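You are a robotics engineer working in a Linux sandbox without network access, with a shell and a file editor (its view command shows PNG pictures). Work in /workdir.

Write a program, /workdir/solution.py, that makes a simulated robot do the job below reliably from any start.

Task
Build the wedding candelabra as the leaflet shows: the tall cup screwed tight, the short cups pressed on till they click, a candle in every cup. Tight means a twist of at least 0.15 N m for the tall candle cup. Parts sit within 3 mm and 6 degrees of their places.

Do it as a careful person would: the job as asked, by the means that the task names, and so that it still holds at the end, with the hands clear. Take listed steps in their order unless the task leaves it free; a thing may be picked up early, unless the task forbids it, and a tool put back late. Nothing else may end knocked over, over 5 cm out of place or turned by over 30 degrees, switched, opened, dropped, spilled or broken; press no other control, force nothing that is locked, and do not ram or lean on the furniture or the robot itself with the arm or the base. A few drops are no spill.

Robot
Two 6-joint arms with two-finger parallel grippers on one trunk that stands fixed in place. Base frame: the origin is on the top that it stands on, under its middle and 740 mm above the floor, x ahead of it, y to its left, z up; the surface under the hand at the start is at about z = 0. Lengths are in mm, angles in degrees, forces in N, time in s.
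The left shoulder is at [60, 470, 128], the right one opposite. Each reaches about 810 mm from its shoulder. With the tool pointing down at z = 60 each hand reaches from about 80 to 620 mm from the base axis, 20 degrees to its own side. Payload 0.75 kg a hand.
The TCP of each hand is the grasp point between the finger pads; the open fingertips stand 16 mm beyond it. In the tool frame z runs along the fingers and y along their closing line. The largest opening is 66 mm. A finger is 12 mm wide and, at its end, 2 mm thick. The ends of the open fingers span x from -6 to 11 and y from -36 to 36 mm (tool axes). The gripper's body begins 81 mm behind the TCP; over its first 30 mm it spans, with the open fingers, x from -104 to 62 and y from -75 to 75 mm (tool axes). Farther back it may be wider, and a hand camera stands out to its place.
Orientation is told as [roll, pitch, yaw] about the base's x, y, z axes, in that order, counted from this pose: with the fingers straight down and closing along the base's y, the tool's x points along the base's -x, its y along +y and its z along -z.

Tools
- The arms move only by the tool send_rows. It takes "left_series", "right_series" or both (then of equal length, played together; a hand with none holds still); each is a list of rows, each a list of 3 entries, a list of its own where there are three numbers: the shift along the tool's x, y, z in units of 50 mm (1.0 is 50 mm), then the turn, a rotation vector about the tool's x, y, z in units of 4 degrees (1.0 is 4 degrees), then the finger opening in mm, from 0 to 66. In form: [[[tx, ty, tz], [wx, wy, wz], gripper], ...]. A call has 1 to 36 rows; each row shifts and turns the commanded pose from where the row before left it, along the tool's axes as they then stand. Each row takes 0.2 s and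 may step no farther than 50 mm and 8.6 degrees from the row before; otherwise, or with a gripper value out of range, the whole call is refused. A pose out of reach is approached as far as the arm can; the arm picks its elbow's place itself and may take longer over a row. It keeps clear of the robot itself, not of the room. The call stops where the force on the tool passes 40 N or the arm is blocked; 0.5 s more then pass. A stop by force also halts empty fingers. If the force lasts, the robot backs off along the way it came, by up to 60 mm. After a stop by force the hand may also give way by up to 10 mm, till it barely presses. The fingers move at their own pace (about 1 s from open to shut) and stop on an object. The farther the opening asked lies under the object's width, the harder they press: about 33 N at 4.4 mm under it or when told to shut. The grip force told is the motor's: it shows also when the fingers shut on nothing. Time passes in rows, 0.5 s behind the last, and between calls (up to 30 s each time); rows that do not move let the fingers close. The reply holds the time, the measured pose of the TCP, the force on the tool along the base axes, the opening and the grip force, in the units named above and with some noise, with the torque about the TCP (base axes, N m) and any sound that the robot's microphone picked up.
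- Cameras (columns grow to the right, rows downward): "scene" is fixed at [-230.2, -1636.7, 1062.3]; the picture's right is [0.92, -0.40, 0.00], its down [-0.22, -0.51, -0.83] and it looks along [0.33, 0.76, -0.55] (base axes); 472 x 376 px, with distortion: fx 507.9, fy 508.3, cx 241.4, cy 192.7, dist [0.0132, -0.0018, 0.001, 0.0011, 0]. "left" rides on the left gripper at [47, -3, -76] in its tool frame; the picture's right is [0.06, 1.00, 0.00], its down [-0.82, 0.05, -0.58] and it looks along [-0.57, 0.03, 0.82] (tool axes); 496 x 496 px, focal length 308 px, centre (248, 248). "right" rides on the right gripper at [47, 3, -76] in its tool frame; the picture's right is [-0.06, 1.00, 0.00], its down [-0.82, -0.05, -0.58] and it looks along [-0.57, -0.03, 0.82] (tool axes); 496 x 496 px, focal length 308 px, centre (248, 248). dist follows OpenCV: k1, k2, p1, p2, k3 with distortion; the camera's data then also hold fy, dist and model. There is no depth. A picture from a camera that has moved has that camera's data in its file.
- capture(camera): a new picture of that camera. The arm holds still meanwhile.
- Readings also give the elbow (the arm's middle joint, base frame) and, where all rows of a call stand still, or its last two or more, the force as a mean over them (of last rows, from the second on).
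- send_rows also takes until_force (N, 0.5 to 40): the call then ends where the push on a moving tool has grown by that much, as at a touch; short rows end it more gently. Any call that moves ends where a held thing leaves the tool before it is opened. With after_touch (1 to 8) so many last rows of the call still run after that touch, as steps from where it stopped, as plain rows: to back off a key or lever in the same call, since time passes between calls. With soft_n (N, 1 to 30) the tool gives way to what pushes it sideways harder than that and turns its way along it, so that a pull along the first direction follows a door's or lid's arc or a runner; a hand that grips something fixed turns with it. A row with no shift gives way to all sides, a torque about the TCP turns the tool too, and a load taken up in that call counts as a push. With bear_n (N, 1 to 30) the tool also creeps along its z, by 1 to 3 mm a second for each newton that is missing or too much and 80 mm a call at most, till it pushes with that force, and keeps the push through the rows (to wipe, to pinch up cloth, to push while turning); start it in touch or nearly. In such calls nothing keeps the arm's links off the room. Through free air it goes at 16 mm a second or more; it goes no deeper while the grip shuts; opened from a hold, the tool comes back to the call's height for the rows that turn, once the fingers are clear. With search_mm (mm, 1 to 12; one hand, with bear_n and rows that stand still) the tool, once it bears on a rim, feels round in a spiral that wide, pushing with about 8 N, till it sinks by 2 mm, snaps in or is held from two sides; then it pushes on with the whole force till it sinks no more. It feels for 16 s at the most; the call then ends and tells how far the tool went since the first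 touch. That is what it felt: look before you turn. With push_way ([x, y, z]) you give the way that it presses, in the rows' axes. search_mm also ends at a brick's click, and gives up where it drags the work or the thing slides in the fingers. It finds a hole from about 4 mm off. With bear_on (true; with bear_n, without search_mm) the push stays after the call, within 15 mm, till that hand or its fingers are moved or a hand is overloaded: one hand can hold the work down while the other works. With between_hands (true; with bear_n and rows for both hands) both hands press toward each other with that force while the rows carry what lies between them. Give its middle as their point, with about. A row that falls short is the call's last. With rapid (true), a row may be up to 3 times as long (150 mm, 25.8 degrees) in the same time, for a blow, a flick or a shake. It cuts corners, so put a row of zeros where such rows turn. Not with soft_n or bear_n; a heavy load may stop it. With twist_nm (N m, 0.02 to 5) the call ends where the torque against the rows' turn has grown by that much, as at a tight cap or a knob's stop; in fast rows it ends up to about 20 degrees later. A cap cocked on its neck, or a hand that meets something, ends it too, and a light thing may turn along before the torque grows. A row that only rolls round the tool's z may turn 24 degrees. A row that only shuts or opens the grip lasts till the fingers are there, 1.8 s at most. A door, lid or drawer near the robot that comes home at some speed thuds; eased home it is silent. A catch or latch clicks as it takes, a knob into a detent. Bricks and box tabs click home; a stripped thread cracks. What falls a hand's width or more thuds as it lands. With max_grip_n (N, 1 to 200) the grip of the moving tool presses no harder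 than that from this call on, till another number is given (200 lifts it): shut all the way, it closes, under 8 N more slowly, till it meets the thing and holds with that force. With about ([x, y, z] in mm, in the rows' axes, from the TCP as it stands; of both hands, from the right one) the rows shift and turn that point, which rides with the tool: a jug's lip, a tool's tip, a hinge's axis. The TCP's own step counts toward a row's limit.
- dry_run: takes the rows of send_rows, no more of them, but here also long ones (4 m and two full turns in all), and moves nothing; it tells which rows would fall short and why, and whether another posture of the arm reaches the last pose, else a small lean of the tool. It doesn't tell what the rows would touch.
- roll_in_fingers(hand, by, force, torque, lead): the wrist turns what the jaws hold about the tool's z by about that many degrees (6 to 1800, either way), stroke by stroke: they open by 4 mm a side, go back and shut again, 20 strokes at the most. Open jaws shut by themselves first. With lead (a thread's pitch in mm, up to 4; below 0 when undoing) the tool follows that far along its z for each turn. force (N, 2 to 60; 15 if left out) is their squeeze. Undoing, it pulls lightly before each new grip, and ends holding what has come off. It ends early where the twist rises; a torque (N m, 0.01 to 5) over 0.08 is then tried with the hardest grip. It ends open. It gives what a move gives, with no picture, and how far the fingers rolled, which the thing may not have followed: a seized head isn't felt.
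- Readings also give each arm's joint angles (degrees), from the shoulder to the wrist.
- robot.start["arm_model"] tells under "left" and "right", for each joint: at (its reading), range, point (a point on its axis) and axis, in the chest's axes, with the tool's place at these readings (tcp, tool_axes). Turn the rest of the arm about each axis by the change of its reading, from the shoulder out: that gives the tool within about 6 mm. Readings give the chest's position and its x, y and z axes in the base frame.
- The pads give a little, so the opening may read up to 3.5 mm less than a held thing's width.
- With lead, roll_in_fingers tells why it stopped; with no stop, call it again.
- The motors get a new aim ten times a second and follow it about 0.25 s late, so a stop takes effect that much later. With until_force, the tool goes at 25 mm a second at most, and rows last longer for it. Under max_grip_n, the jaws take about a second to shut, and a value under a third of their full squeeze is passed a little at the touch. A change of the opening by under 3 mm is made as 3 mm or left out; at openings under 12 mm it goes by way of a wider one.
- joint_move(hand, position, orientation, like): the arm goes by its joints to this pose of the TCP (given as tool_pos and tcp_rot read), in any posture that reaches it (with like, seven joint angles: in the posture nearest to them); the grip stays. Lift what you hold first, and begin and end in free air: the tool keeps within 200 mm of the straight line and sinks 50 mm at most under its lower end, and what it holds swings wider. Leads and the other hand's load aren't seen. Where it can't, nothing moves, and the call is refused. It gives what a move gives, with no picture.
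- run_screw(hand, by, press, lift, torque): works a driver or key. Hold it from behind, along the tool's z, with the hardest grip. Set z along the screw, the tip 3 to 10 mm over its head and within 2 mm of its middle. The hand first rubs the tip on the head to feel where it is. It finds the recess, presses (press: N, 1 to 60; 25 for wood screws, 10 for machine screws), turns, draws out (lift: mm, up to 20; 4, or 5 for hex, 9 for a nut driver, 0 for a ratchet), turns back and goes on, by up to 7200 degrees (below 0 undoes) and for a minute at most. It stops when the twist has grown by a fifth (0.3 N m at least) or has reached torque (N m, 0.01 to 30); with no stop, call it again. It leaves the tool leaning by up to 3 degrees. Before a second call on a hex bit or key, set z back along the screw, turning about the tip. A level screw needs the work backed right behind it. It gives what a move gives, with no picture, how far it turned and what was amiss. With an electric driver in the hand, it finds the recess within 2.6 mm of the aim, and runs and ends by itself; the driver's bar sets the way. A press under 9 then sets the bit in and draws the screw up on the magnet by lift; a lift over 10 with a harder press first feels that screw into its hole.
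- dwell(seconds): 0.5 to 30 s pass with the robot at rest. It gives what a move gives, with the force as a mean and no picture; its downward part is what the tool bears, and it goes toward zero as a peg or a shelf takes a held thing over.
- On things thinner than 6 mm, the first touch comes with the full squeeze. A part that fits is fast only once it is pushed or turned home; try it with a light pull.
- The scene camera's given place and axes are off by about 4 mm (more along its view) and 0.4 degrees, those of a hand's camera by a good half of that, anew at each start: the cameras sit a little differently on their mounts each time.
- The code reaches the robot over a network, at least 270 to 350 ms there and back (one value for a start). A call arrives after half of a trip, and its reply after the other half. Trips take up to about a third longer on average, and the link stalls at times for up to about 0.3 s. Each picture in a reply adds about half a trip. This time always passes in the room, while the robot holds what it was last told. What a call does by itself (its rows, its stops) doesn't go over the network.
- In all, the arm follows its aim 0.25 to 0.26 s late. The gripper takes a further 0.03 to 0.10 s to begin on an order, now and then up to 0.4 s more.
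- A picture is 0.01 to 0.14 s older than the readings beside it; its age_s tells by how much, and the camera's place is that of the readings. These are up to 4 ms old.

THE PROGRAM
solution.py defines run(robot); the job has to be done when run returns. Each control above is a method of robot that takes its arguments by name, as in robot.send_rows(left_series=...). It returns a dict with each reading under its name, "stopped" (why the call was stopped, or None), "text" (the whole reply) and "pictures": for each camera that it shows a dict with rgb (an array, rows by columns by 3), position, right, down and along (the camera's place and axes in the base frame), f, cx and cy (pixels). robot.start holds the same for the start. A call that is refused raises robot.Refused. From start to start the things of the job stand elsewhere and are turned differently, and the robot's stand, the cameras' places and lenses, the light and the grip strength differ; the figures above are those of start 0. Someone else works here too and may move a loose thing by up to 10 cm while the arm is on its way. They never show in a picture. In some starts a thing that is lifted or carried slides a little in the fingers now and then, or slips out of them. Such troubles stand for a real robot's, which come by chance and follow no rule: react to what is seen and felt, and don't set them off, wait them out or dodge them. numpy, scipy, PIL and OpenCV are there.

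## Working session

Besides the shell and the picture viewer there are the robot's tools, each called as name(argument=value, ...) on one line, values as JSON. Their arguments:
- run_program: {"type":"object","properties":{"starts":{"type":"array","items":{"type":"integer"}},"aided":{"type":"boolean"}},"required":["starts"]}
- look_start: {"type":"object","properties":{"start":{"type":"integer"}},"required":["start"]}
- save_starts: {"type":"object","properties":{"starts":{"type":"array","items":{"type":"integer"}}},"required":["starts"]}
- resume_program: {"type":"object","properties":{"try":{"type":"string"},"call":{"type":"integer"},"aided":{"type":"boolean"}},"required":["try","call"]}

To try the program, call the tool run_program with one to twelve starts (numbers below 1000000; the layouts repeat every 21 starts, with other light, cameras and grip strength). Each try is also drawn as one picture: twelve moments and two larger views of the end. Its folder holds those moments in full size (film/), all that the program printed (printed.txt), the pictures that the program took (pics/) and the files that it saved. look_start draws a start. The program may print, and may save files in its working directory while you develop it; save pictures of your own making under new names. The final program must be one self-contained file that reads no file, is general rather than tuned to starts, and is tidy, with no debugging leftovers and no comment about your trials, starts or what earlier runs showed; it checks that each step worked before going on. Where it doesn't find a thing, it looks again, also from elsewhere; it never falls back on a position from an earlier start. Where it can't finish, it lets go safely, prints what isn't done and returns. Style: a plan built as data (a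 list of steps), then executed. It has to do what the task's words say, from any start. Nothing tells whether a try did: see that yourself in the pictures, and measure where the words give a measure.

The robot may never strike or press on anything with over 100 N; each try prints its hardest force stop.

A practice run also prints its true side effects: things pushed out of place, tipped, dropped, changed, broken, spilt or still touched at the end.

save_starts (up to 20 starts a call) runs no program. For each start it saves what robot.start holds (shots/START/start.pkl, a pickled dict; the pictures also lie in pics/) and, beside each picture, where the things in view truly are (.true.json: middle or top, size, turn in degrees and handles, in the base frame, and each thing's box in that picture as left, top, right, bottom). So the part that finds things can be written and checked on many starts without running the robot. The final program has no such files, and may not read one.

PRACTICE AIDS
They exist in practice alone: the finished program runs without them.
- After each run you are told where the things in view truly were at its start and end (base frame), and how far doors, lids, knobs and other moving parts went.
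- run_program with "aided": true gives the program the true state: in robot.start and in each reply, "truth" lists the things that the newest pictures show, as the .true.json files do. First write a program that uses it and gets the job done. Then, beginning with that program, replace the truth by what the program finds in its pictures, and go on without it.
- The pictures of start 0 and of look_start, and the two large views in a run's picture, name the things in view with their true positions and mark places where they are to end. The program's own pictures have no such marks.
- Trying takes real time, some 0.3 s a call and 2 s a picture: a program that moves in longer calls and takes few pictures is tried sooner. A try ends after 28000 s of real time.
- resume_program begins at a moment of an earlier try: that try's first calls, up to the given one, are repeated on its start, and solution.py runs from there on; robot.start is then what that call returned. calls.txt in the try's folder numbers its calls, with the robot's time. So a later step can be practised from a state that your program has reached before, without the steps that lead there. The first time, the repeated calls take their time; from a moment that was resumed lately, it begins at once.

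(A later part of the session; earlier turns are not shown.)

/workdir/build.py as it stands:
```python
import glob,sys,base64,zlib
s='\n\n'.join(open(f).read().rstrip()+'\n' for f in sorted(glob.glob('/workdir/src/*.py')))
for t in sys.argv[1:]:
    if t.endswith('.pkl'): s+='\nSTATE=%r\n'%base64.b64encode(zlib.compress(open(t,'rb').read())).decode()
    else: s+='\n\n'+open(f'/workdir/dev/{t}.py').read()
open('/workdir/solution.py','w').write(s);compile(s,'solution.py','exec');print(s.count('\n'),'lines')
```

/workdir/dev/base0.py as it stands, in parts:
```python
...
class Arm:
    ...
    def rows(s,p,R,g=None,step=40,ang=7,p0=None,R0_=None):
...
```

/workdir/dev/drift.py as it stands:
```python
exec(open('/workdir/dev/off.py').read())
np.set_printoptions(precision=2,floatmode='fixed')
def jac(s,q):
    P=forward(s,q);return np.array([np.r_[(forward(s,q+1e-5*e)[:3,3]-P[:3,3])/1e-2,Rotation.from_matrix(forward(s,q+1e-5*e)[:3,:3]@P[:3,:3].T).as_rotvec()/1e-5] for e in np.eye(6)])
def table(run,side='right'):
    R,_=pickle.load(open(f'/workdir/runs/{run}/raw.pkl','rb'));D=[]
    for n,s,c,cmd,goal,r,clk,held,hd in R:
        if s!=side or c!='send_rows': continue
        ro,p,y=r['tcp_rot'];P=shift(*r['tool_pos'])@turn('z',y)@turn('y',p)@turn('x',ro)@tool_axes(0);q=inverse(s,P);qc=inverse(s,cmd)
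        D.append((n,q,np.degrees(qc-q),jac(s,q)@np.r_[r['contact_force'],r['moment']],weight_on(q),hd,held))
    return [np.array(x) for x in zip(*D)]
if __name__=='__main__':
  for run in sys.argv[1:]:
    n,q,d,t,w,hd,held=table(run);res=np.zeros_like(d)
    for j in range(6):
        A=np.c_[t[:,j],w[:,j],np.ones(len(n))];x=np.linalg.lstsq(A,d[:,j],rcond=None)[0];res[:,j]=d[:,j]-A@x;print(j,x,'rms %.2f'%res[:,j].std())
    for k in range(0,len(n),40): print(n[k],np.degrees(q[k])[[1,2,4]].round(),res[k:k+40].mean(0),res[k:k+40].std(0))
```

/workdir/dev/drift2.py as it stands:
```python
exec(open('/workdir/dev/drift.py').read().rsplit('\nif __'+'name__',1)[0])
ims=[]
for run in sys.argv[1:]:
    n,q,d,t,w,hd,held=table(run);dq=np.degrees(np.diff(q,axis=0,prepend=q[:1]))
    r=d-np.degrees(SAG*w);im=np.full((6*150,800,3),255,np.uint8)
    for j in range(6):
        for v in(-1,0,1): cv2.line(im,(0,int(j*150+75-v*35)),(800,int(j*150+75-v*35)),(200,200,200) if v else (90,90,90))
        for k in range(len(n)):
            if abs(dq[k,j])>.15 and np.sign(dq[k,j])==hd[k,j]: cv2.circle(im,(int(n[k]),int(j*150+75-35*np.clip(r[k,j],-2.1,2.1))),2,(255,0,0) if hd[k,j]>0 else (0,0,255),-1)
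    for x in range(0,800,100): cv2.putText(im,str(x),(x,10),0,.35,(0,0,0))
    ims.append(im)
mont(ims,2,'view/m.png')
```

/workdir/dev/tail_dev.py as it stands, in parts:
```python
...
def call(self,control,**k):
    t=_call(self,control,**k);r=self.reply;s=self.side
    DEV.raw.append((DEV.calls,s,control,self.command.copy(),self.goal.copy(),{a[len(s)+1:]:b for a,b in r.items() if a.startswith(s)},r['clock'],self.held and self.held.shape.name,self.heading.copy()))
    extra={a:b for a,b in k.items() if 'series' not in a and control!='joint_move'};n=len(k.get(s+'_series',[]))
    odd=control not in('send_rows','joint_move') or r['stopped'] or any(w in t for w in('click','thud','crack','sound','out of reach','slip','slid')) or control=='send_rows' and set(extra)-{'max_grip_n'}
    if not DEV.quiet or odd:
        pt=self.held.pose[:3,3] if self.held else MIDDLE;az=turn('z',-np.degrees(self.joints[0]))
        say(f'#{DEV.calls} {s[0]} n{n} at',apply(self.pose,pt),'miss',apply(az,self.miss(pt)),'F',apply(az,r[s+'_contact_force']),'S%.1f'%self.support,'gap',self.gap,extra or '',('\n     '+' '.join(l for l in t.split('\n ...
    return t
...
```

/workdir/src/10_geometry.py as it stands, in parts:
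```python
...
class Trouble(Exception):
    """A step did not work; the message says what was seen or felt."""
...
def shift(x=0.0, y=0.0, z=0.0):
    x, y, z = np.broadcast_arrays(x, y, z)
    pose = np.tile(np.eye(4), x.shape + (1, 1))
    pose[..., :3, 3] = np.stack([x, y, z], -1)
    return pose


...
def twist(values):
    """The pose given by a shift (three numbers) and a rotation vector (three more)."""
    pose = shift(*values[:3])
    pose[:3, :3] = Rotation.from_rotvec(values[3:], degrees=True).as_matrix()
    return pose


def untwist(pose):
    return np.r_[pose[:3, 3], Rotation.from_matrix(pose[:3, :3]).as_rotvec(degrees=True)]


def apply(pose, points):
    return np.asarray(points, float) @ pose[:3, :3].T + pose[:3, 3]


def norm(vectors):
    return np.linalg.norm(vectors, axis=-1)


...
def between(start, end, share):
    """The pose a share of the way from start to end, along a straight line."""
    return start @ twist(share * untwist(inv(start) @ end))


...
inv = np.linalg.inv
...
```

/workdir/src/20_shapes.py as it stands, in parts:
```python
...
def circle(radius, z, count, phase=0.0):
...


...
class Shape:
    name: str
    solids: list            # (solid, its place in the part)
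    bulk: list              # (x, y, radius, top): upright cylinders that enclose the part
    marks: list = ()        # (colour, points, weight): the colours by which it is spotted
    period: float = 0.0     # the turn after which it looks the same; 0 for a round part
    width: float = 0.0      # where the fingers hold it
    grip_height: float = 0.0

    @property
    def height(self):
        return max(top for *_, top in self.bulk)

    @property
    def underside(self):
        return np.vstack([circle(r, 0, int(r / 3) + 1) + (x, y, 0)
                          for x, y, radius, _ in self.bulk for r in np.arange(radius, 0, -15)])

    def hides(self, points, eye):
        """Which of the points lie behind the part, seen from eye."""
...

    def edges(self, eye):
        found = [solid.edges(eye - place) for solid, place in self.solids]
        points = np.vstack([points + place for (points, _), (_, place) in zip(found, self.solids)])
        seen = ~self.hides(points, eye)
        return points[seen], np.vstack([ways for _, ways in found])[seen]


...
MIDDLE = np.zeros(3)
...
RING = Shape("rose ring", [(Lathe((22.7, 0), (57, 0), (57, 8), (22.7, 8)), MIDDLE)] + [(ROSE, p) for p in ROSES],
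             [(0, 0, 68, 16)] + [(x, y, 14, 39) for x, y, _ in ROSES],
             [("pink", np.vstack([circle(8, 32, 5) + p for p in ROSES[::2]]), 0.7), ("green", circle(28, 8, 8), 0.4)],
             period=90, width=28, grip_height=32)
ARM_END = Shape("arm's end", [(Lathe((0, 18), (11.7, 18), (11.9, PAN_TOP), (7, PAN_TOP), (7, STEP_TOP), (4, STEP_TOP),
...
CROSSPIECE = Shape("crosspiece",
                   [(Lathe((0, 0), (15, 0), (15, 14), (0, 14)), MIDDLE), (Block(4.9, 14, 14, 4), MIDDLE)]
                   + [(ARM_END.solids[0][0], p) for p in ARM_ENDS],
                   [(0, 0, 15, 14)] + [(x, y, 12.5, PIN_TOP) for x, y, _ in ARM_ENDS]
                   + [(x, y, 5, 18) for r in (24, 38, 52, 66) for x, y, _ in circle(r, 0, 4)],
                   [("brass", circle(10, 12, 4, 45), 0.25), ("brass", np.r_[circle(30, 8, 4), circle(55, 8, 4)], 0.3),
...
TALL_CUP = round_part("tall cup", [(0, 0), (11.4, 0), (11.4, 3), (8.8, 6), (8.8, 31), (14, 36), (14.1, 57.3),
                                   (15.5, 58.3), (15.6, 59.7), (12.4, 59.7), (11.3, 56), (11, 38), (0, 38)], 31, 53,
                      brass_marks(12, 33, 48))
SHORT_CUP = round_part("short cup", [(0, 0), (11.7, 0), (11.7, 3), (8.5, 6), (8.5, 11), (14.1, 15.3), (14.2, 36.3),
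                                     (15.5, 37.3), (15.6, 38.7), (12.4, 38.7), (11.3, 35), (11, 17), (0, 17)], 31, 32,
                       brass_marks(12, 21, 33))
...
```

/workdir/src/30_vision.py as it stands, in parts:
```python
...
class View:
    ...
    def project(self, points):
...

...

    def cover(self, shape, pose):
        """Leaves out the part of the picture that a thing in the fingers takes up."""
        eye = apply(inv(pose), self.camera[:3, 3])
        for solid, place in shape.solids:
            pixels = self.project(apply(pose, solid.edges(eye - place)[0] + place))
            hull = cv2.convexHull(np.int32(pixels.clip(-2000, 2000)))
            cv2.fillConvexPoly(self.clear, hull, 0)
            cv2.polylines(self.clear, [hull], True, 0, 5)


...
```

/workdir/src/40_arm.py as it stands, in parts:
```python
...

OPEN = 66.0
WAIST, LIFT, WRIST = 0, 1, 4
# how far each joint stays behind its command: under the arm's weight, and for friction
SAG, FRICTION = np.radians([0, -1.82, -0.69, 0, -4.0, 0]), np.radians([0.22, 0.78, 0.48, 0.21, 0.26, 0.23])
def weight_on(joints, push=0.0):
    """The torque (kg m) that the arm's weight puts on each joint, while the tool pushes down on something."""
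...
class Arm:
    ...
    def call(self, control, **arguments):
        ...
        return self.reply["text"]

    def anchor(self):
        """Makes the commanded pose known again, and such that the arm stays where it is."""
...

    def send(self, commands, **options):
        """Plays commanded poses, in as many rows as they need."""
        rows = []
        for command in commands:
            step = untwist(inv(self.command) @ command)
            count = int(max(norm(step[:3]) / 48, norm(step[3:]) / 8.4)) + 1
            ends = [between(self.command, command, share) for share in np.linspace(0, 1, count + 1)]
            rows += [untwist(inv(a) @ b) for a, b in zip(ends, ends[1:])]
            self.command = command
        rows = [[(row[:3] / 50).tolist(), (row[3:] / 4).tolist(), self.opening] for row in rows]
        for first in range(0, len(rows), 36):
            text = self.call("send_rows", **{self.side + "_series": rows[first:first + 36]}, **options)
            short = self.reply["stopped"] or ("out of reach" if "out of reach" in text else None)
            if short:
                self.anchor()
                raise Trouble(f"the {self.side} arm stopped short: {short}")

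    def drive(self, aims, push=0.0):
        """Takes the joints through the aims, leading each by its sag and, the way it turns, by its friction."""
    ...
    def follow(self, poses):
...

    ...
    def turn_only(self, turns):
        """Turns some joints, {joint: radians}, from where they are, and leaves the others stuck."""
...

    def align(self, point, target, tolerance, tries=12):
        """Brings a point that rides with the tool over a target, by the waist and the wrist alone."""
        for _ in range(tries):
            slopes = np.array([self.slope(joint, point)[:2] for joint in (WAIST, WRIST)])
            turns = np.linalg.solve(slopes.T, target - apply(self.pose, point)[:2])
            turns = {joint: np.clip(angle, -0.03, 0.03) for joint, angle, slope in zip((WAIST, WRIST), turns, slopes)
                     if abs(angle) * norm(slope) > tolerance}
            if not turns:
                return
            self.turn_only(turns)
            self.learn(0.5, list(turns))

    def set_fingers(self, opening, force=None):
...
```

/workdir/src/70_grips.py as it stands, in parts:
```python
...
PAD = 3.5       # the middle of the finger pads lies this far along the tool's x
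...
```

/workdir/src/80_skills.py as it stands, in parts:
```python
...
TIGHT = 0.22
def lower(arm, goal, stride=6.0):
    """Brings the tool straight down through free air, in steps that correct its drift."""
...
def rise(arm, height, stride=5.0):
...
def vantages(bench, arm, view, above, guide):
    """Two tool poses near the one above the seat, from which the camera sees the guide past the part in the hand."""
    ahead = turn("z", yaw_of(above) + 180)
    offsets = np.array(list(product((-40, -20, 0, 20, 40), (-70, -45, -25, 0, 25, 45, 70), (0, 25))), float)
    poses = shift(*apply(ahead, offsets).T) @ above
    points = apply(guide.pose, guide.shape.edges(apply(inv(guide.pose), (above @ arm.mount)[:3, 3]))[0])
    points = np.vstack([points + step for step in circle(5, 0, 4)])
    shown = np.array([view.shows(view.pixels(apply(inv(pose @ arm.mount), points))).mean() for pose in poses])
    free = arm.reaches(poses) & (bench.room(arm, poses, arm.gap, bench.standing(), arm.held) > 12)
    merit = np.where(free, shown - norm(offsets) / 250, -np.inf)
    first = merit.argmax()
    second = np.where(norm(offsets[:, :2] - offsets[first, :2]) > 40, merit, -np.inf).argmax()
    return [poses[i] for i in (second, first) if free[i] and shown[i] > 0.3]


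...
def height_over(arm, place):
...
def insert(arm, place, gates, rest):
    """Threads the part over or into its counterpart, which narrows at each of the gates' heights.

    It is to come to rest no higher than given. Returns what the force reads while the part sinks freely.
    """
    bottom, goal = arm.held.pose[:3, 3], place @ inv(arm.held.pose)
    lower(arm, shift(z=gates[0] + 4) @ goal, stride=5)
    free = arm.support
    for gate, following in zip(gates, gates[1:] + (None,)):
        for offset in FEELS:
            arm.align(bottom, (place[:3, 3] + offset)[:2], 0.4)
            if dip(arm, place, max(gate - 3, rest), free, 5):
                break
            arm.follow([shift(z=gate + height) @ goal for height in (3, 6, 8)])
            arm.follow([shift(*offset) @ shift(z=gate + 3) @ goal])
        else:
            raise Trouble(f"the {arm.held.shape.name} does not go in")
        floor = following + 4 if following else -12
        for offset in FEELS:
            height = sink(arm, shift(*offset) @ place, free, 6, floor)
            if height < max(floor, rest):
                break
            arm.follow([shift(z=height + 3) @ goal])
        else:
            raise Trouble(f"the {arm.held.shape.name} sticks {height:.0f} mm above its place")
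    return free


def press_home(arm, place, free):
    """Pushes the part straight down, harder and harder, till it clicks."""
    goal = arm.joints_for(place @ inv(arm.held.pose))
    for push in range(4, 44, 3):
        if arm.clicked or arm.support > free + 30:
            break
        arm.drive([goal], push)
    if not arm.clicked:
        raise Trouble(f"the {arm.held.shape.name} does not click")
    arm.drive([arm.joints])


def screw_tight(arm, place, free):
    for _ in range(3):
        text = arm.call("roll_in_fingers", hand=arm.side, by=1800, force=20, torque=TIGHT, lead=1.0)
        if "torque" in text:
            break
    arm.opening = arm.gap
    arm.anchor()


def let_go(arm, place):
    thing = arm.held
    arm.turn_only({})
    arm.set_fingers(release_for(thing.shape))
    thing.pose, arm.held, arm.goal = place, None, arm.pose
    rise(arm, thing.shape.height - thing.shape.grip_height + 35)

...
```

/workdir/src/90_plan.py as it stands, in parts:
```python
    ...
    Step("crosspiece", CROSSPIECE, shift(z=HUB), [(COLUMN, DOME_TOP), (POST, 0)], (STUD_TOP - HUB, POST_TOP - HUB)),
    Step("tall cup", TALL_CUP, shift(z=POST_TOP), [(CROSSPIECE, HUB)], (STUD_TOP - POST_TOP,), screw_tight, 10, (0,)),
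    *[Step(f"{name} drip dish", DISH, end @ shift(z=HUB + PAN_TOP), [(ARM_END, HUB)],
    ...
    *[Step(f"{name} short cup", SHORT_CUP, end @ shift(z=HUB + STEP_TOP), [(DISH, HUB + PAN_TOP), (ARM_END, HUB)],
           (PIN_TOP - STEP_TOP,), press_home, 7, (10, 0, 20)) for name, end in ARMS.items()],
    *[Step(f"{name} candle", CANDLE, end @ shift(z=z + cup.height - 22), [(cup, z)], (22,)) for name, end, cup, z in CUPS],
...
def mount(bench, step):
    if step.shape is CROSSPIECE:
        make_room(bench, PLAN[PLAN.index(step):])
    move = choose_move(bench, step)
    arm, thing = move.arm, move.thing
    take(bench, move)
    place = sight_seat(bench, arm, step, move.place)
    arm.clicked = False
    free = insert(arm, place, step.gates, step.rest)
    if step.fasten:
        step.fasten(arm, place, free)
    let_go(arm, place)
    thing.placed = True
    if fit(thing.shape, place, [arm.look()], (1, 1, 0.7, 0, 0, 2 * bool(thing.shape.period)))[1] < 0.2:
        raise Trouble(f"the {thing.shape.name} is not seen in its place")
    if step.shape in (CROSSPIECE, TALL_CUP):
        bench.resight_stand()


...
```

View /workdir/view/m.jpg

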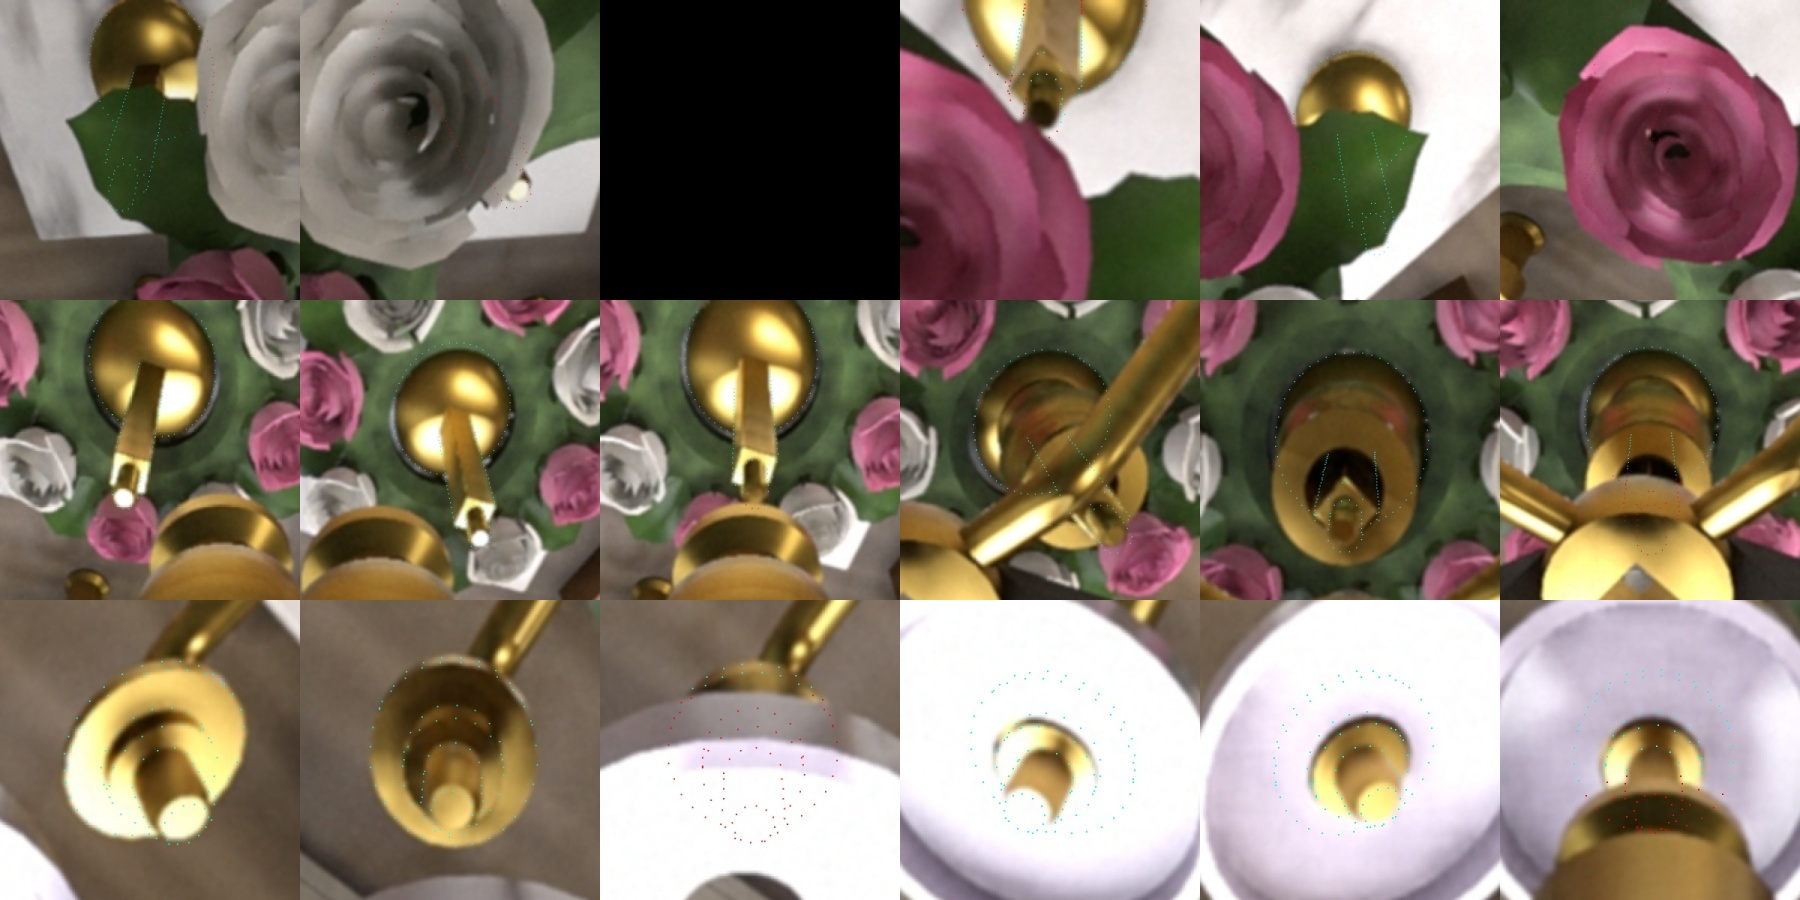

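```bash
cd /workdir && cat > dev/sub.py <<'E'
def sub(f,a,b):
    import glob
    f=glob.glob(f'/workdir/src/{f}*')[0] if f[0].isdigit() else '/workdir/'+f
    s=open(f).read();assert s.count(a)==1,(f,s.count(a),a);open(f,'w').write(s.replace(a,b))
def func(f,name,new):
    "replace a def (top-level or method) by new text"
    import glob,re
    f=glob.glob(f'/workdir/src/{f}*')[0];L=open(f).read().split('\n')
    i=[k for k,l in enumerate(L) if re.match(rf'\s*(def|class) {name}\b',l)];assert len(i)==1,(name,i);i=i[0];ind=len(L[i])-len(L[i].lstrip());j=i+1
    while j<len(L) and (not L[j].strip() or len(L[j])-len(L[j].lstrip())>ind): j+=1
    while not L[j-1].strip(): j-=1
    if not new.strip():
        while j<len(L) and not L[j].strip(): j+=1
    open(f,'w').write('\n'.join(L[:i]+(new.strip('\n').split('\n') if new.strip() else [])+L[j:]))
E
python3 - <<'E'
import sys;sys.path.insert(0,'/workdir/dev')
from sub import *
sub('40','''            step = untwist(inv(self.command) @ command)
            count = int(max(norm(step[:3]) / 48, norm(step[3:]) / 8.4)) + 1
            ends = [between(self.command, command, share) for share in np.linspace(0, 1, count + 1)]
            rows += [untwist(inv(a) @ b) for a, b in zip(ends, ends[1:])]
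            self.command = command
''','''            step = untwist(inv(self.command) @ command)
            for left in range(int(max(norm(step[:3]) / 48, norm(step[3:]) / 8.4)) + 1, 0, -1):
                rows.append(np.round(untwist(inv(self.command) @ command) / left / ROW_GRAIN) * ROW_GRAIN)
                self.command = self.command @ twist(rows[-1])
''')
sub('40','OPEN = 66.0\n','OPEN = 66.0\nROW_GRAIN = np.array([0.1, 0.1, 0.1, 0.01, 0.01, 0.01])     # the robot rounds each row to this\n')
func('10','between','')
sub('40','tolerance, tries=12','tolerance, tries=8')
func('30','cover','''
    def cover(self, shape, pose):
        """Leaves out the part of the picture that a thing in the fingers takes up."""
        for x, y, radius, top in shape.bulk:
            rims = np.vstack([circle(radius + 1, z, 24) + (x, y, 0) for z in (0, top)])
            pixels = self.project(apply(pose, rims))
            cv2.fillConvexPoly(self.clear, cv2.convexHull(np.int32(pixels.clip(-2000, 2000))), 0)
''')
sub('20','''    grip_height: float = 0.0
''','''    grip_height: float = 0.0
    core: float = np.inf    # seen from close by, only the edges this near its axis are true to the model
''')
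sub('20','seen = ~self.hides(points, eye)\n','seen = ~self.hides(points, eye) & ((norm(eye) > 220) | (norm(points[:, :2]) < self.core))\n')
sub('20','period=90, width=28, grip_height=32)','period=90, width=28, grip_height=32, core=25)')
sub('20','[(0, 0, 68, 16)]','[(0, 0, 71, 16)]')
sub('80','(-70, -45, -25, 0, 25, 45, 70)','(-100, -70, -45, -25, 0, 25, 45, 70, 100)')
sub('80','(place[:3, 3] + offset)[:2], 0.4)','(place[:3, 3] + offset)[:2], 0.5)')
func('80','press_home','''
def press_home(arm, place, free):
    """Pushes the part straight down, harder and harder, till it clicks."""
    arm.aim = arm.joints
    arm.heading = np.sign(SAG * (weight_on(arm.aim, 1.0) - weight_on(arm.aim)))
    for push in range(5, 60, 3):
        if arm.clicked or arm.support > free + 32:
            break
        arm.drive([arm.aim], push)
    if not arm.clicked:
        raise Trouble(f"the {arm.held.shape.name} does not click")
''')
func('80','screw_tight','''
def screw_tight(arm, place, free):
    """Turns the cup down its thread, stroke by stroke, till the wrist feels it tight."""
    grip, height = place @ inv(arm.held.pose), height_over(arm, place)
    for _ in range(8):
        text = arm.call("roll_in_fingers", hand=arm.side, by=720, force=20, torque=TIGHT, lead=1.0)
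        arm.opening = arm.gap
        arm.anchor()
        if "torque asked for" in text:
            return
        height = max(height - 2, 0)
        arm.follow([shift(z=height + 5) @ grip, shift(z=height) @ grip])
        arm.align(MIDDLE, grip[:2, 3], 0.5)
    raise Trouble("the tall cup does not get tight")
''')
E
python3 build.py tail_dev tail_all
```

```text
1616 lines
```

run_program(starts=[0,3], aided=true)

```text
start 0: the program ran to its end; ended at 933 s after 476 calls; force stops 0; side effects: none; picture: runs/015_start0/film.png
truly, at the start (base frame, mm): marble plinth middle [360.0, -330.0, 58.0], turned -90.0 degrees; rose ring middle [455.0, -515.0, 19.0], turned -90.0 degrees; candelabra column middle [386.0, -714.0, 28.0], turned -175.0 degrees; candelabra crosspiece middle [266.0, -525.0, 18.0], turned -42.0 degrees; drip dish middle [326.0, -215.0, 7.0], turned -122.0 degrees; drip dish middle [236.0, -39.0, 7.0], turned 98.0 degrees; drip dish middle [335.0, -96.0, 7.0], turned -129.0 degrees; drip dish middle [187.0, -331.0, 7.0], turned 112.0 degrees; dinner candle middle [445.0, -205.0, 63.0], turned -90.0 degrees; dinner candle middle [445.0, -155.0, 63.0], turned -90.0 degrees; dinner candle middle [445.0, -105.0, 63.0], turned -90.0 degrees; dinner candle middle [445.0, -55.0, 63.0], turned -90.0 degrees; dinner candle middle [445.0, -5.0, 63.0], turned -90.0 degrees; tall candle cup middle [72.0, -632.0, 30.0], turned 158.0 degrees; short candle cup middle [136.0, -176.0, 20.0], turned -161.0 degrees; short candle cup middle [483.0, -268.0, 20.0], turned -6.0 degrees
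truly, at the end (base frame, mm): marble plinth middle [361.0, -329.0, 58.0], turned -90.0 degrees; rose ring middle [363.0, -329.0, 43.0], turned -90.0 degrees; candelabra column middle [361.0, -329.0, 62.0], turned -123.0 degrees; candelabra crosspiece middle [361.0, -328.0, 108.0], turned 0.0 degrees; drip dish middle [447.0, -328.0, 118.0], turned -163.0 degrees; drip dish middle [236.0, -39.0, 7.0], turned 98.0 degrees; drip dish middle [335.0, -96.0, 7.0], turned -129.0 degrees; drip dish middle [187.0, -331.0, 7.0], turned 112.0 degrees; dinner candle middle [445.0, -205.0, 63.0], turned -90.0 degrees; dinner candle middle [445.0, -155.0, 63.0], turned -90.0 degrees; dinner candle middle [445.0, -105.0, 63.0], turned -90.0 degrees; dinner candle middle [445.0, -55.0, 63.0], turned -90.0 degrees; dinner candle middle [445.0, -5.0, 63.0], turned -90.0 degrees; tall candle cup middle [361.0, -329.0, 135.0], turned -107.0 degrees; short candle cup middle [136.0, -176.0, 20.0], turned -161.0 degrees; short candle cup middle [223.0, -222.0, 20.0], turned -10.0 degrees
left drip dish: the right arm stopped short: out of reach
left drip dish: the right arm stopped short: out of reach
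left drip dish: the right arm stopped short: out of reach
left drip dish: the right arm stopped short: out of reach
EXC Trouble('the left drip dish cannot be put in its place')

start 3: the program ran to its end; ended at 1238 s after 657 calls; force stops 0; side effects: cb dish is still touched; cb cup is still touched; picture: runs/015_start3/film.png
truly, at the start (base frame, mm): marble plinth middle [339.0, -169.0, 58.0], turned -85.0 degrees; rose ring middle [455.0, -365.0, 19.0], turned -90.0 degrees; candelabra column middle [441.0, -568.0, 28.0], turned 160.0 degrees; candelabra crosspiece middle [256.0, -388.0, 18.0], turned -32.0 degrees; drip dish middle [112.0, -135.0, 7.0], turned 36.0 degrees; drip dish middle [217.0, 73.0, 7.0], turned -164.0 degrees; drip dish middle [281.0, -37.0, 7.0], turned -80.0 degrees; drip dish middle [548.0, 99.0, 7.0], turned -76.0 degrees; dinner candle middle [421.0, -38.0, 63.0], turned -74.0 degrees; dinner candle middle [407.0, 10.0, 63.0], turned -74.0 degrees; dinner candle middle [393.0, 58.0, 63.0], turned -74.0 degrees; dinner candle middle [379.0, 106.0, 63.0], turned -74.0 degrees; dinner candle middle [365.0, 154.0, 63.0], turned -74.0 degrees; tall candle cup middle [180.0, -574.0, 30.0], turned 151.0 degrees; short candle cup middle [91.0, -210.0, 20.0], turned -56.0 degrees; short candle cup middle [486.0, -206.0, 20.0], turned -70.0 degrees
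truly, at the end (base frame, mm): marble plinth middle [339.0, -169.0, 58.0], turned -87.0 degrees; rose ring middle [339.0, -168.0, 43.0], turned -87.0 degrees; candelabra column middle [339.0, -170.0, 62.0], turned -108.0 degrees; candelabra crosspiece middle [339.0, -169.0, 108.0], turned 3.0 degrees; drip dish middle [424.0, -164.0, 118.0], turned -1.0 degrees; drip dish middle [335.0, -84.0, 118.0], turned 167.0 degrees; drip dish middle [344.0, -253.0, 118.0], turned -39.0 degrees; drip dish middle [255.0, -174.0, 119.0], turned -93.0 degrees; dinner candle middle [421.0, -38.0, 63.0], turned -74.0 degrees; dinner candle middle [407.0, 10.0, 63.0], turned -74.0 degrees; dinner candle middle [393.0, 58.0, 63.0], turned -74.0 degrees; dinner candle middle [379.0, 106.0, 63.0], turned -74.0 degrees; dinner candle middle [365.0, 154.0, 63.0], turned -74.0 degrees; tall candle cup middle [339.0, -169.0, 135.0], turned -160.0 degrees; short candle cup middle [424.0, -164.0, 136.0], turned -101.0 degrees; short candle cup middle [486.0, -206.0, 20.0], turned -70.0 degrees
far short cup: the short cup does not click
EXC Trouble('still holding')
```

```bash
cd /workdir && awk '/^>> insert short/,/^Traceback/' runs/015_start3/log.txt | cut -c1-130| sed 's/ r n1 at//'; grep -A1 "'by'" runs/015_start[03]/log.txt -h | cut -c1-100;  grep -m1 -B8 '!! left drip' runs/015_start0/log.txt | cut -c1-600; python3 dev/drift2.py 015_start0 015_start3
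```

```text
>> insert short cup [ 422.1 -164.5  115.7] held [ 3.0 -0.0 30.7  0.0 -0.8  0.5]
#623 [ 422.7 -166.6  152.7] miss [-0.9 -2.0  4.5] F [-8.8  0.6 -3.1] S-1.7 gap 27.9  
#624 [ 422.9 -166.4  145.2] miss [-0.7 -1.9  1.1] F [2.3 0.4 1.5] S1.0 gap 27.9  
#625 [ 423.6 -166.1  139.9] miss [ 0.1 -2.2 -0.1] F [1.5 0.7 2.5] S2.0 gap 27.9  
#626 [ 423.2 -166.1  135.5] miss [-0.2 -1.9 -0.3] F [ 1.0 -0.4  2.3] S1.9 gap 27.9  
#627 [ 423.5 -166.1  132.3] miss [ 0.0 -2.1  0.6] F [1.7 0.3 2.1] S1.7 gap 27.9  
#628 [ 421.6 -164.1  131.8] miss [-0.2  0.7  0.1] F [-3.1 -0.1 -1.3] S-0.7 gap 27.9  
#629 [ 422.4 -165.1  132.0] miss [-0.2 -0.7  0.3] F [-2.5  0.2 -2.0] S-1.7 gap 27.9  
#630 [ 421.9 -164.5  132.0] miss [-0.1  0.1  0.3] F [-1.3 -0.1 -0.2] S0.0 gap 27.9  
#631 [ 422.3 -164.3  131.9] miss [0.3 0.1 0.2] F [-0.1 -0.2  2.1] S1.7 gap 27.9  
#632 [ 421.9 -164.2  128.2] miss [-0.0  0.4 -3.6] F [-3.3  1.1 -1.3] S-0.8 gap 27.9  
#633 [ 422.2 -164.3  126.1] miss [ 0.1  0.1 -5.6] F [-5.0 -0.1 -0.7] S-0.4 gap 27.9  
#634 [ 422.4 -164.2  126.0] miss [ 0.4  0.0 -5.8] F [-0.3 -0.0  1.5] S1.2 gap 27.9  
#635 [ 422.0 -165.0  121.9] miss [-0.4 -0.3 -9.9] F [-6.2  0.2 -2.0] S-1.4 gap 27.9  
#636 [ 422.5 -164.6  118.7] miss [ 0.2 -0.3  0.8] F [ 9.3 -0.6  4.2] S3.5 gap 27.9  
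#637 [ 422.5 -164.6  118.5] miss [ 0.2 -0.3  2.6] F [4.7 0.4 4.8] S4.2 gap 27.9  
#638 [ 422.7 -164.6  118.2] miss [ 0.4 -0.4  4.3] F [-1.5 -0.3 11.0] S10.9 gap 27.9  
#639 [ 422.3 -164.9  118.2] miss [-0.1 -0.4  4.3] F [-4.5 -0.1  5.5] S6.1 gap 27.9  
#640 [ 421.9 -164.8  118.1] miss [-0.4 -0.1  4.2] F [-2.3 -0.0  8.2] S8.6 gap 27.9  
#641 [ 422.0 -164.8  118.0] miss [-0.3 -0.2  4.1] F [ 2.6  0.8 14.0] S13.4 gap 27.9  
#642 [ 422.0 -164.8  117.8] miss [-0.3 -0.2  3.9] F [ 1.3  0.2 16.3] S16.2 gap 27.9  
#643 [ 421.9 -164.8  117.7] miss [-0.4 -0.1  3.8] F [-1.1  0.1 15.7] S15.9 gap 27.9  
#644 [ 422.2 -165.0  117.2] miss [-0.3 -0.4  3.3] F [ 0.3  0.4 15.7] S15.7 gap 27.9  
#645 [ 422.4 -164.8  116.5] miss [ 0.0 -0.4  2.6] F [ 2.6  0.8 19.0] S18.4 gap 27.9  
#646 [ 422.3 -164.8  116.4] miss [-0.1 -0.3  2.5] F [ 2.9 -0.0 19.3] S19.0 gap 27.9  
#647 [ 421.9 -164.9  113.6] miss [-0.4 -0.2 -0.3] F [ 0.2 -0.1 19.2] S19.1 gap 28.1  
#648 [ 421.8 -165.3  111.2] miss [-0.8 -0.4 -2.7] F [ 0.3  0.4 16.7] S16.8 gap 28.1  
#649 [ 420.6 -165.9  106.3] miss [-2.1 -0.0 -7.6] F [-2.0 -0.0 16.7] S16.7 gap 25.8  
#650 [ 420.7 -165.9  106.2] miss [-2.0 -0.1 -7.7] F [ 2.8 -0.3 23.4] S23.2 gap 25.8  
#651 [ 420.7 -165.9  106.1] miss [-2.0 -0.1 -7.8] F [ 6.0  1.4 26.5] S25.9 gap 25.6  
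#652 [ 420.7 -165.9  105.8] miss [-2.0 -0.1 -8.1] F [-1.9  1.0 21.2] S21.4 gap 25.6  
#653 [ 420.7 -166.0  105.7] miss [-2.1 -0.2 -8.2] F [ 3.4 -0.3 27.5] S26.9 gap 25.6  
#654 [ 420.6 -166.0  105.5] miss [-2.1 -0.1 -8.4] F [-1.4  0.4 24.9] S25.0 gap 25.6  
#655 [ 420.6 -166.1  105.3] miss [-2.2 -0.2 -8.6] F [ 2.7 -0.2 26.6] S26.2 gap 25.5  
#656 [ 420.3 -166.4  100.2] miss [ -2.6  -0.2 -13.7] F [-1.2  0.8 25.5] S25.7 gap 24.5  
#657 [ 420.3 -166.4  100.1] miss [ -2.6  -0.2 -13.8] F [ 4.0  1.1 31.3] S30.9 gap 24.3  
!! far short cup: the short cup does not click
>> recover 
Traceback (most recent call last):
#375 r n0 at [ 354.2 -330.2  111.5] miss [-2.7 -0.1  6.6] F [ 1.9 -0.3 -0.1] S-0.4 gap 66.0 {'hand':
     fingers rolled: 720.0 strokes: 6
--
#378 r n0 at [ 356.9 -331.2  102.1] miss [-0.7 -2.3 -7.0] F [ 0.4 -0.5 -0.8] S-0.7 gap 64.7 {'hand':
     fingers rolled: 720.0 strokes: 6
--
#381 r n0 at [ 353.2 -330.4  101.5] miss [-3.6  0.1 -5.6] F [0.6 0.0 0.4] S0.3 gap 43.7 {'hand': 'ri
     fingers rolled: 720.0 strokes: 6
--
#384 r n0 at [ 356.2 -330.0  101.4] miss [-0.7 -0.9 -3.7] F [-0.7 -0.2 -0.3] S0.1 gap 42.9 {'hand': 
     fingers rolled: 45.0 strokes: 2 stopped: the twist at the wrist rose to the torque asked for
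--
#392 r n0 at [ 337.7 -168.6  128.1] miss [-0.2 -1.0 22.7] F [1.3 0.6 1.1] S0.6 gap 65.9 {'hand': 'ri
     fingers rolled: 344.0 strokes: 5
--
#395 r n0 at [ 337.5 -169.1  111.8] miss [-0.7 -1.1  1.4] F [-5.9 -0.1 -1.8] S-1.0 gap 65.9 {'hand':
     fingers rolled: 720.0 strokes: 6
--
#400 r n0 at [ 337.6 -168.3  101.0] miss [ 0.0 -0.6 -7.4] F [ 2.2 -0.8  0.8] S0.5 gap 65.7 {'hand': 
     fingers rolled: 452.0 strokes: 7
--
#404 r n0 at [ 337.7 -170.7   95.6] miss [ -1.7  -2.4 -10.8] F [-0.6  0.4  0.1] S0.2 gap 65.0 {'hand
     fingers rolled: 649.0 strokes: 8 stopped: the twist at the wrist rose to the torque asked for
#438 look ('drip dish', [187.0, -331.0, 7.0], 112.0, 0) ('candle cup', [223.0, -222.0, 20.0], -10.0, 0) ('candle cup', [136.0, -176.0, 20.0], -161.0, 0)
   fit68 drip dish q0.82 d [ 0.3 -0.2 -0.0 -0.0  0.0  0.0] at [ 182.9 -331.0   -0.0] lean 0.0 yaw -0.0
#439 r n1 at [ 184.4 -329.4   39.0] miss [-1.2 -0.1 -1.7] F [0.1 0.2 3.1] S2.4 gap 65.5  
#440 r n1 at [ 184.7 -329.9   32.5] miss [-1.4 -0.7 -0.9] F [-0.4 -0.6  3.6] S2.7 gap 65.5  
#441 r n1 at [ 184.6 -329.3   25.4] miss [-1.0 -0.2 -0.7] F [-0.8 -0.9  4.6] S3.3 gap 65.5  
#442 r n1 at [ 185.3 -328.9   23.1] miss [-0.2 -0.5  4.2] F [0.0 0.3 4.4] S3.8 gap 65.5  
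     right hand out of reach, approached as far as the arm can: row 1 (row 1: the arm would meet the robot's body; short by 5.0 mm and 0.0 degrees) right joints allow a turn about the tool's z of: [50.0, -50.0]
#443 r n0 at [ 185.0 -329.0   22.9] miss [-0.3  0.2 -0.3] F [ 1.5  0.7 -0.8] S0.5 gap 65.5  
!! left drip dish: the right arm stopped short: out of reach
```

View /workdir/view/m.png

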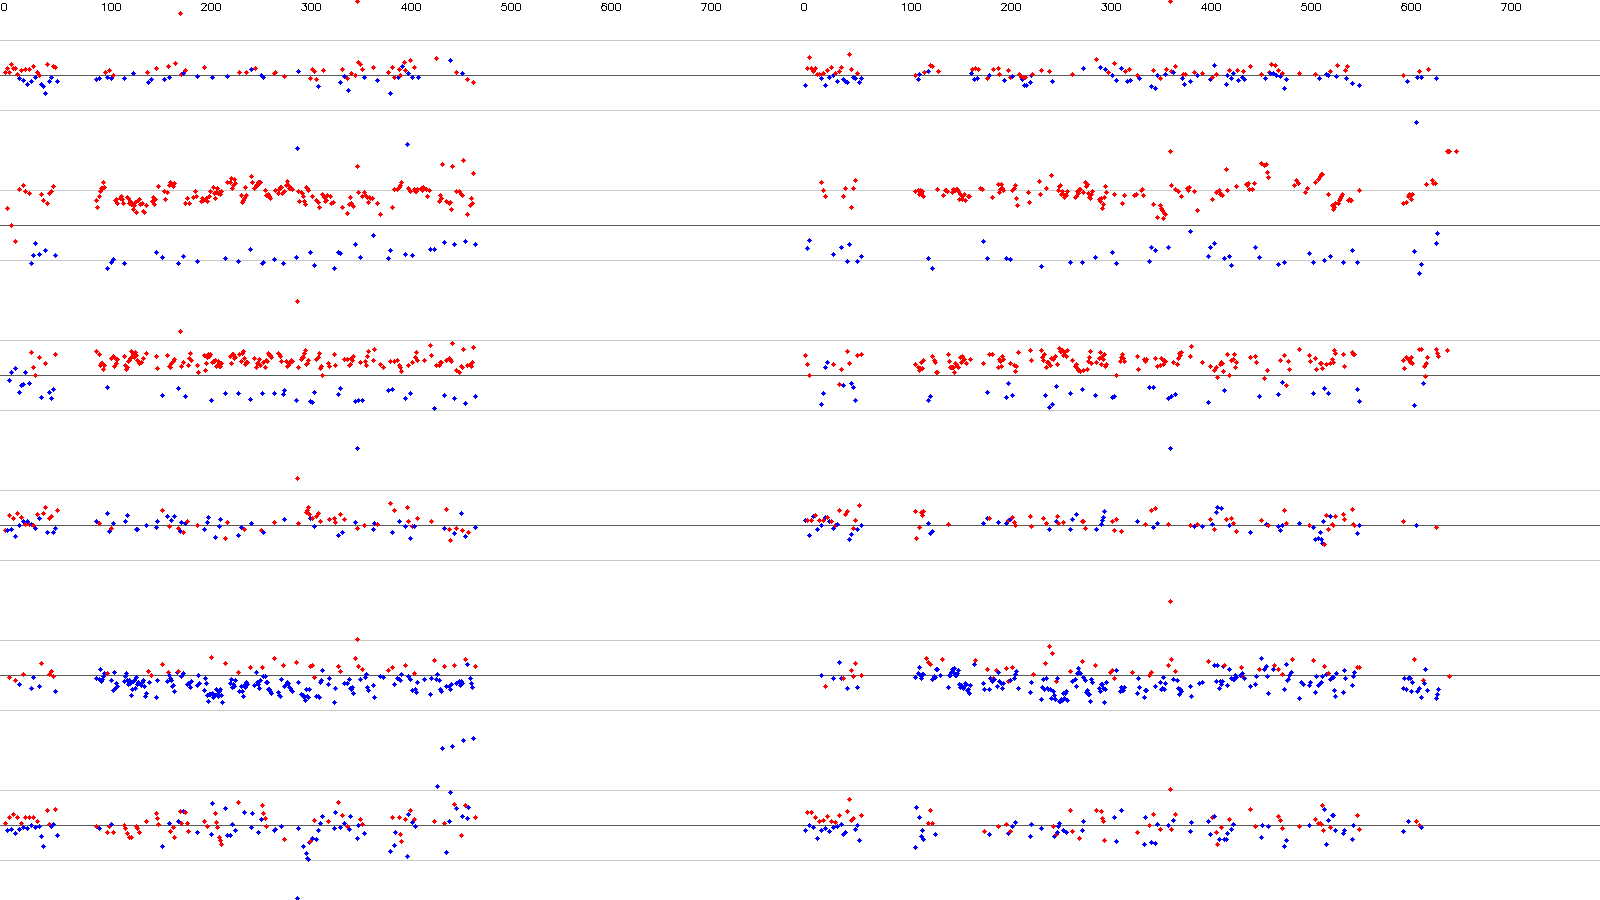

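```bash
cd /workdir && grep -E "^== state 7" runs/015_start3/log.txt; grep -m1 -A0 -B14 '!! left drip' runs/015_start0/log.txt | grep take; python3 - <<'E'
import sys;sys.path.insert(0,'/workdir/dev')
from sub import *
func('80','press_home','''
def press_home(arm, cup):
    """Pushes the cup straight down with the shut fingers in its mouth, harder and harder, till it clicks."""
    arm.set_fingers(0)
    tips, axes = np.array([PAD - 1.5, 0, 6]), arm.goal @ shift(*-apply(inv(arm.goal), MIDDLE) * 0)
    goal = shift(*(apply(cup.pose, (0, 0, cup.shape.height)) - apply(arm.goal, tips))) @ arm.goal
    lower(arm, shift(z=9) @ goal)
    free = arm.support
    arm.align(tips, cup.xy, 0.6)
    for depth in range(-5, 30, 3):
        arm.follow([shift(z=-depth) @ goal])
        if arm.support > free + 6:
            break
    arm.aim, arm.clicked = arm.joints, False
    arm.heading = np.sign(SAG * (weight_on(arm.aim, 1.0) - weight_on(arm.aim)))
    for push in range(6, 60, 3):
        arm.drive([arm.aim], push)
        if arm.clicked or arm.support > free + 32:
            break
    arm.turn_only({})
    arm.goal = arm.pose
    rise(arm, 45)
    if not arm.clicked:
        raise Trouble(f"the {cup.shape.name} does not click")
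'''.replace('''    tips, axes = np.array([PAD - 1.5, 0, 6]), arm.goal @ shift(*-apply(inv(arm.goal), MIDDLE) * 0)
''','''    tips = np.array([PAD - 1.5, 0, 6])
'''))
sub('90','''    if step.fasten:
        step.fasten(arm, place, free)
    let_go(arm, place)
    thing.placed = True
''','''    if step.shape is TALL_CUP:
        screw_tight(arm, place, free)
    let_go(arm, place)
    thing.placed = True
''')
sub('90','''    if step.shape in (CROSSPIECE, TALL_CUP):
''','''    if step.shape is SHORT_CUP:
        press_home(arm, thing)
    if step.shape in (CROSSPIECE, TALL_CUP):
''')
sub('90',"    arm.clicked = False\n","")
sub('dev/tail_dev.py',"any(w in t for w in('click','thud','crack','sound','out of reach','slip','slid'))","any(not l.startswith(('left_','right_','chest','clock')) for l in t.split('\\n') if l.strip()) and control=='send_rows'")
E
python3 build.py tail_dev tail_all runs/015_start3/state_7.pkl
```

```text
== state 7 at call 600
>> take drip dish right [ 182.6 -330.8    0.0] [ 48.6 188.9  18.9   1.4  15.0  -0.0] -> [ 37.3 377.0 129.9   2.5  15.0  -0.0] cost 0.0
1632 lines
```

resume_program(try="015_start3", call=600, aided=true)

```text
start 3: the program ran to its end; ended at 1286 s after 88 calls; force stops 0; side effects: cb cup is still touched; picture: runs/016_start3/film.png
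truly, at the start (base frame, mm): marble plinth middle [339.0, -169.0, 58.0], turned -85.0 degrees; rose ring middle [455.0, -365.0, 19.0], turned -90.0 degrees; candelabra column middle [441.0, -568.0, 28.0], turned 160.0 degrees; candelabra crosspiece middle [256.0, -388.0, 18.0], turned -32.0 degrees; drip dish middle [112.0, -135.0, 7.0], turned 36.0 degrees; drip dish middle [217.0, 73.0, 7.0], turned -164.0 degrees; drip dish middle [281.0, -37.0, 7.0], turned -80.0 degrees; drip dish middle [548.0, 99.0, 7.0], turned -76.0 degrees; dinner candle middle [421.0, -38.0, 63.0], turned -74.0 degrees; dinner candle middle [407.0, 10.0, 63.0], turned -74.0 degrees; dinner candle middle [393.0, 58.0, 63.0], turned -74.0 degrees; dinner candle middle [379.0, 106.0, 63.0], turned -74.0 degrees; dinner candle middle [365.0, 154.0, 63.0], turned -74.0 degrees; tall candle cup middle [180.0, -574.0, 30.0], turned 151.0 degrees; short candle cup middle [91.0, -210.0, 20.0], turned -56.0 degrees; short candle cup middle [486.0, -206.0, 20.0], turned -70.0 degrees
truly, at the end (base frame, mm): marble plinth middle [339.0, -169.0, 58.0], turned -87.0 degrees; rose ring middle [339.0, -168.0, 43.0], turned -87.0 degrees; candelabra column middle [340.0, -170.0, 62.0], turned -108.0 degrees; candelabra crosspiece middle [339.0, -169.0, 108.0], turned 3.0 degrees; drip dish middle [424.0, -164.0, 118.0], turned -1.0 degrees; drip dish middle [336.0, -84.0, 118.0], turned 167.0 degrees; drip dish middle [344.0, -253.0, 118.0], turned -39.0 degrees; drip dish middle [255.0, -173.0, 119.0], turned -93.0 degrees; dinner candle middle [421.0, -38.0, 63.0], turned -74.0 degrees; dinner candle middle [407.0, 10.0, 63.0], turned -74.0 degrees; dinner candle middle [393.0, 58.0, 63.0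], turned -74.0 degrees; dinner candle middle [379.0, 106.0, 63.0], turned -74.0 degrees; dinner candle middle [365.0, 154.0, 63.0], turned -74.0 degrees; tall candle cup middle [339.0, -169.0, 135.0], turned -160.0 degrees; short candle cup middle [424.0, -165.0, 136.0], turned -103.0 degrees; short candle cup middle [486.0, -206.0, 20.0], turned -70.0 degrees
far short cup: the short cup does not click
far short cup: the arm's end is not seen where the short cup belongs
EXC Trouble('still holding')
```

```bash
cd /workdir && awk '/^>> insert short/,/^!!/' runs/016_start3/log.txt | cut -c1-130| sed 's/ r n1 at//' | tail -42
```

```text
     right joints allow a turn about the tool's z of: [170.0, -170.0]
#649 [ 424.0 -162.9  157.2] miss [ 0.4 -0.1  0.2] F [3.5 0.2 2.2] S1.6 gap 0.0  
     right joints allow a turn about the tool's z of: [170.0, -170.0]
#650 [ 424.2 -162.6  155.8] miss [0.8 0.0 1.8] F [ 3.2 -0.5  3.4] S3.0 gap 0.0  
     right joints allow a turn about the tool's z of: [170.0, -170.0]
#651 [ 424.8 -163.1  153.4] miss [ 0.9 -0.7  2.4] F [ 6.0  0.7 10.1] S9.4 gap 0.0  
     right joints allow a turn about the tool's z of: [170.0, -170.0]
#652 [ 424.7 -163.2  153.4] miss [ 0.8 -0.7  2.4] F [ 6.3 -0.2 10.3] S10.1 gap 0.0  
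     right joints allow a turn about the tool's z of: [170.0, -170.0]
#653 [ 423.9 -163.7  153.3] miss [-0.2 -0.7  2.4] F [-0.5  0.6  5.9] S6.5 gap 0.0  
     right joints allow a turn about the tool's z of: [170.0, -170.0]
#654 [ 423.8 -163.7  153.4] miss [-0.3 -0.6  2.4] F [ 2.9 -0.9  9.5] S9.1 gap 0.0  
     right joints allow a turn about the tool's z of: [170.0, -170.0]
#655 [ 423.8 -163.8  153.3] miss [-0.4 -0.7  2.3] F [ 1.4 -0.0 11.3] S11.0 gap 0.0  
     right joints allow a turn about the tool's z of: [170.0, -170.0]
#656 [ 423.8 -163.7  153.2] miss [-0.3 -0.6  2.2] F [ 3.8  0.4 13.4] S13.2 gap 0.0  
     right joints allow a turn about the tool's z of: [170.0, -170.0]
#657 [ 423.8 -163.8  153.2] miss [-0.4 -0.7  2.2] F [-1.0  0.6 13.7] S13.9 gap 0.0  
     right joints allow a turn about the tool's z of: [170.0, -170.0]
#658 [ 423.8 -163.8  153.1] miss [-0.4 -0.7  2.1] F [-2.3  0.0 15.0] S15.2 gap 0.0  
     right joints allow a turn about the tool's z of: [170.0, -170.0]
#659 [ 423.8 -163.8  153.0] miss [-0.4 -0.7  2.0] F [-2.3 -0.7 16.6] S16.8 gap 0.0  
     right joints allow a turn about the tool's z of: [170.0, -170.0]
#660 [ 423.7 -163.5  152.2] miss [-0.3 -0.4  1.2] F [-2.8 -0.1 16.0] S16.5 gap 0.0  
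     right joints allow a turn about the tool's z of: [170.0, -170.0] heard: snap
#661 [ 423.7 -163.5  152.1] miss [-0.3 -0.4  1.1] F [-0.2  0.4 20.9] S20.6 gap 0.0  
     right joints allow a turn about the tool's z of: [170.0, -170.0]
#662 [ 423.7 -163.4  152.1] miss [-0.2 -0.3  1.1] F [-4.7 -0.3 19.8] S20.4 gap 0.0  
     right joints allow a turn about the tool's z of: [170.0, -170.0]
#663 [ 423.7 -163.4  152.0] miss [-0.2 -0.3  1.0] F [ 2.6  0.4 29.1] S28.5 gap 0.0  
     right joints allow a turn about the tool's z of: [170.0, -170.0]
#664 [ 423.7 -163.4  151.9] miss [-0.2 -0.3  0.9] F [-2.9 -1.5 23.0] S23.5 gap 0.0  
     right joints allow a turn about the tool's z of: [170.0, -170.0]
#665 [ 423.7 -163.4  151.9] miss [-0.2 -0.3  0.9] F [-2.5 -0.4 27.6] S27.7 gap 0.0  
     right joints allow a turn about the tool's z of: [170.0, -170.0]
#666 [ 423.7 -163.4  151.8] miss [-0.2 -0.3  0.8] F [-1.7  0.9 32.5] S32.6 gap 0.0  
     right joints allow a turn about the tool's z of: [170.0, -170.0]
#667 r n2 at [ 423.7 -163.5  152.3] miss [-0.3 -0.4  1.3] F [-0.7 -0.3 -2.6] S-1.9 gap 0.0  
     right joints allow a turn about the tool's z of: [170.0, -170.0]
#668 r n10 at [ 422.8 -163.8  200.1] miss [-0.9  0.5  2.8] F [-7.1  0.0 -3.2] S-1.8 gap 0.0  
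     right joints allow a turn about the tool's z of: [170.0, -170.0]
!! far short cup: the short cup does not click
```

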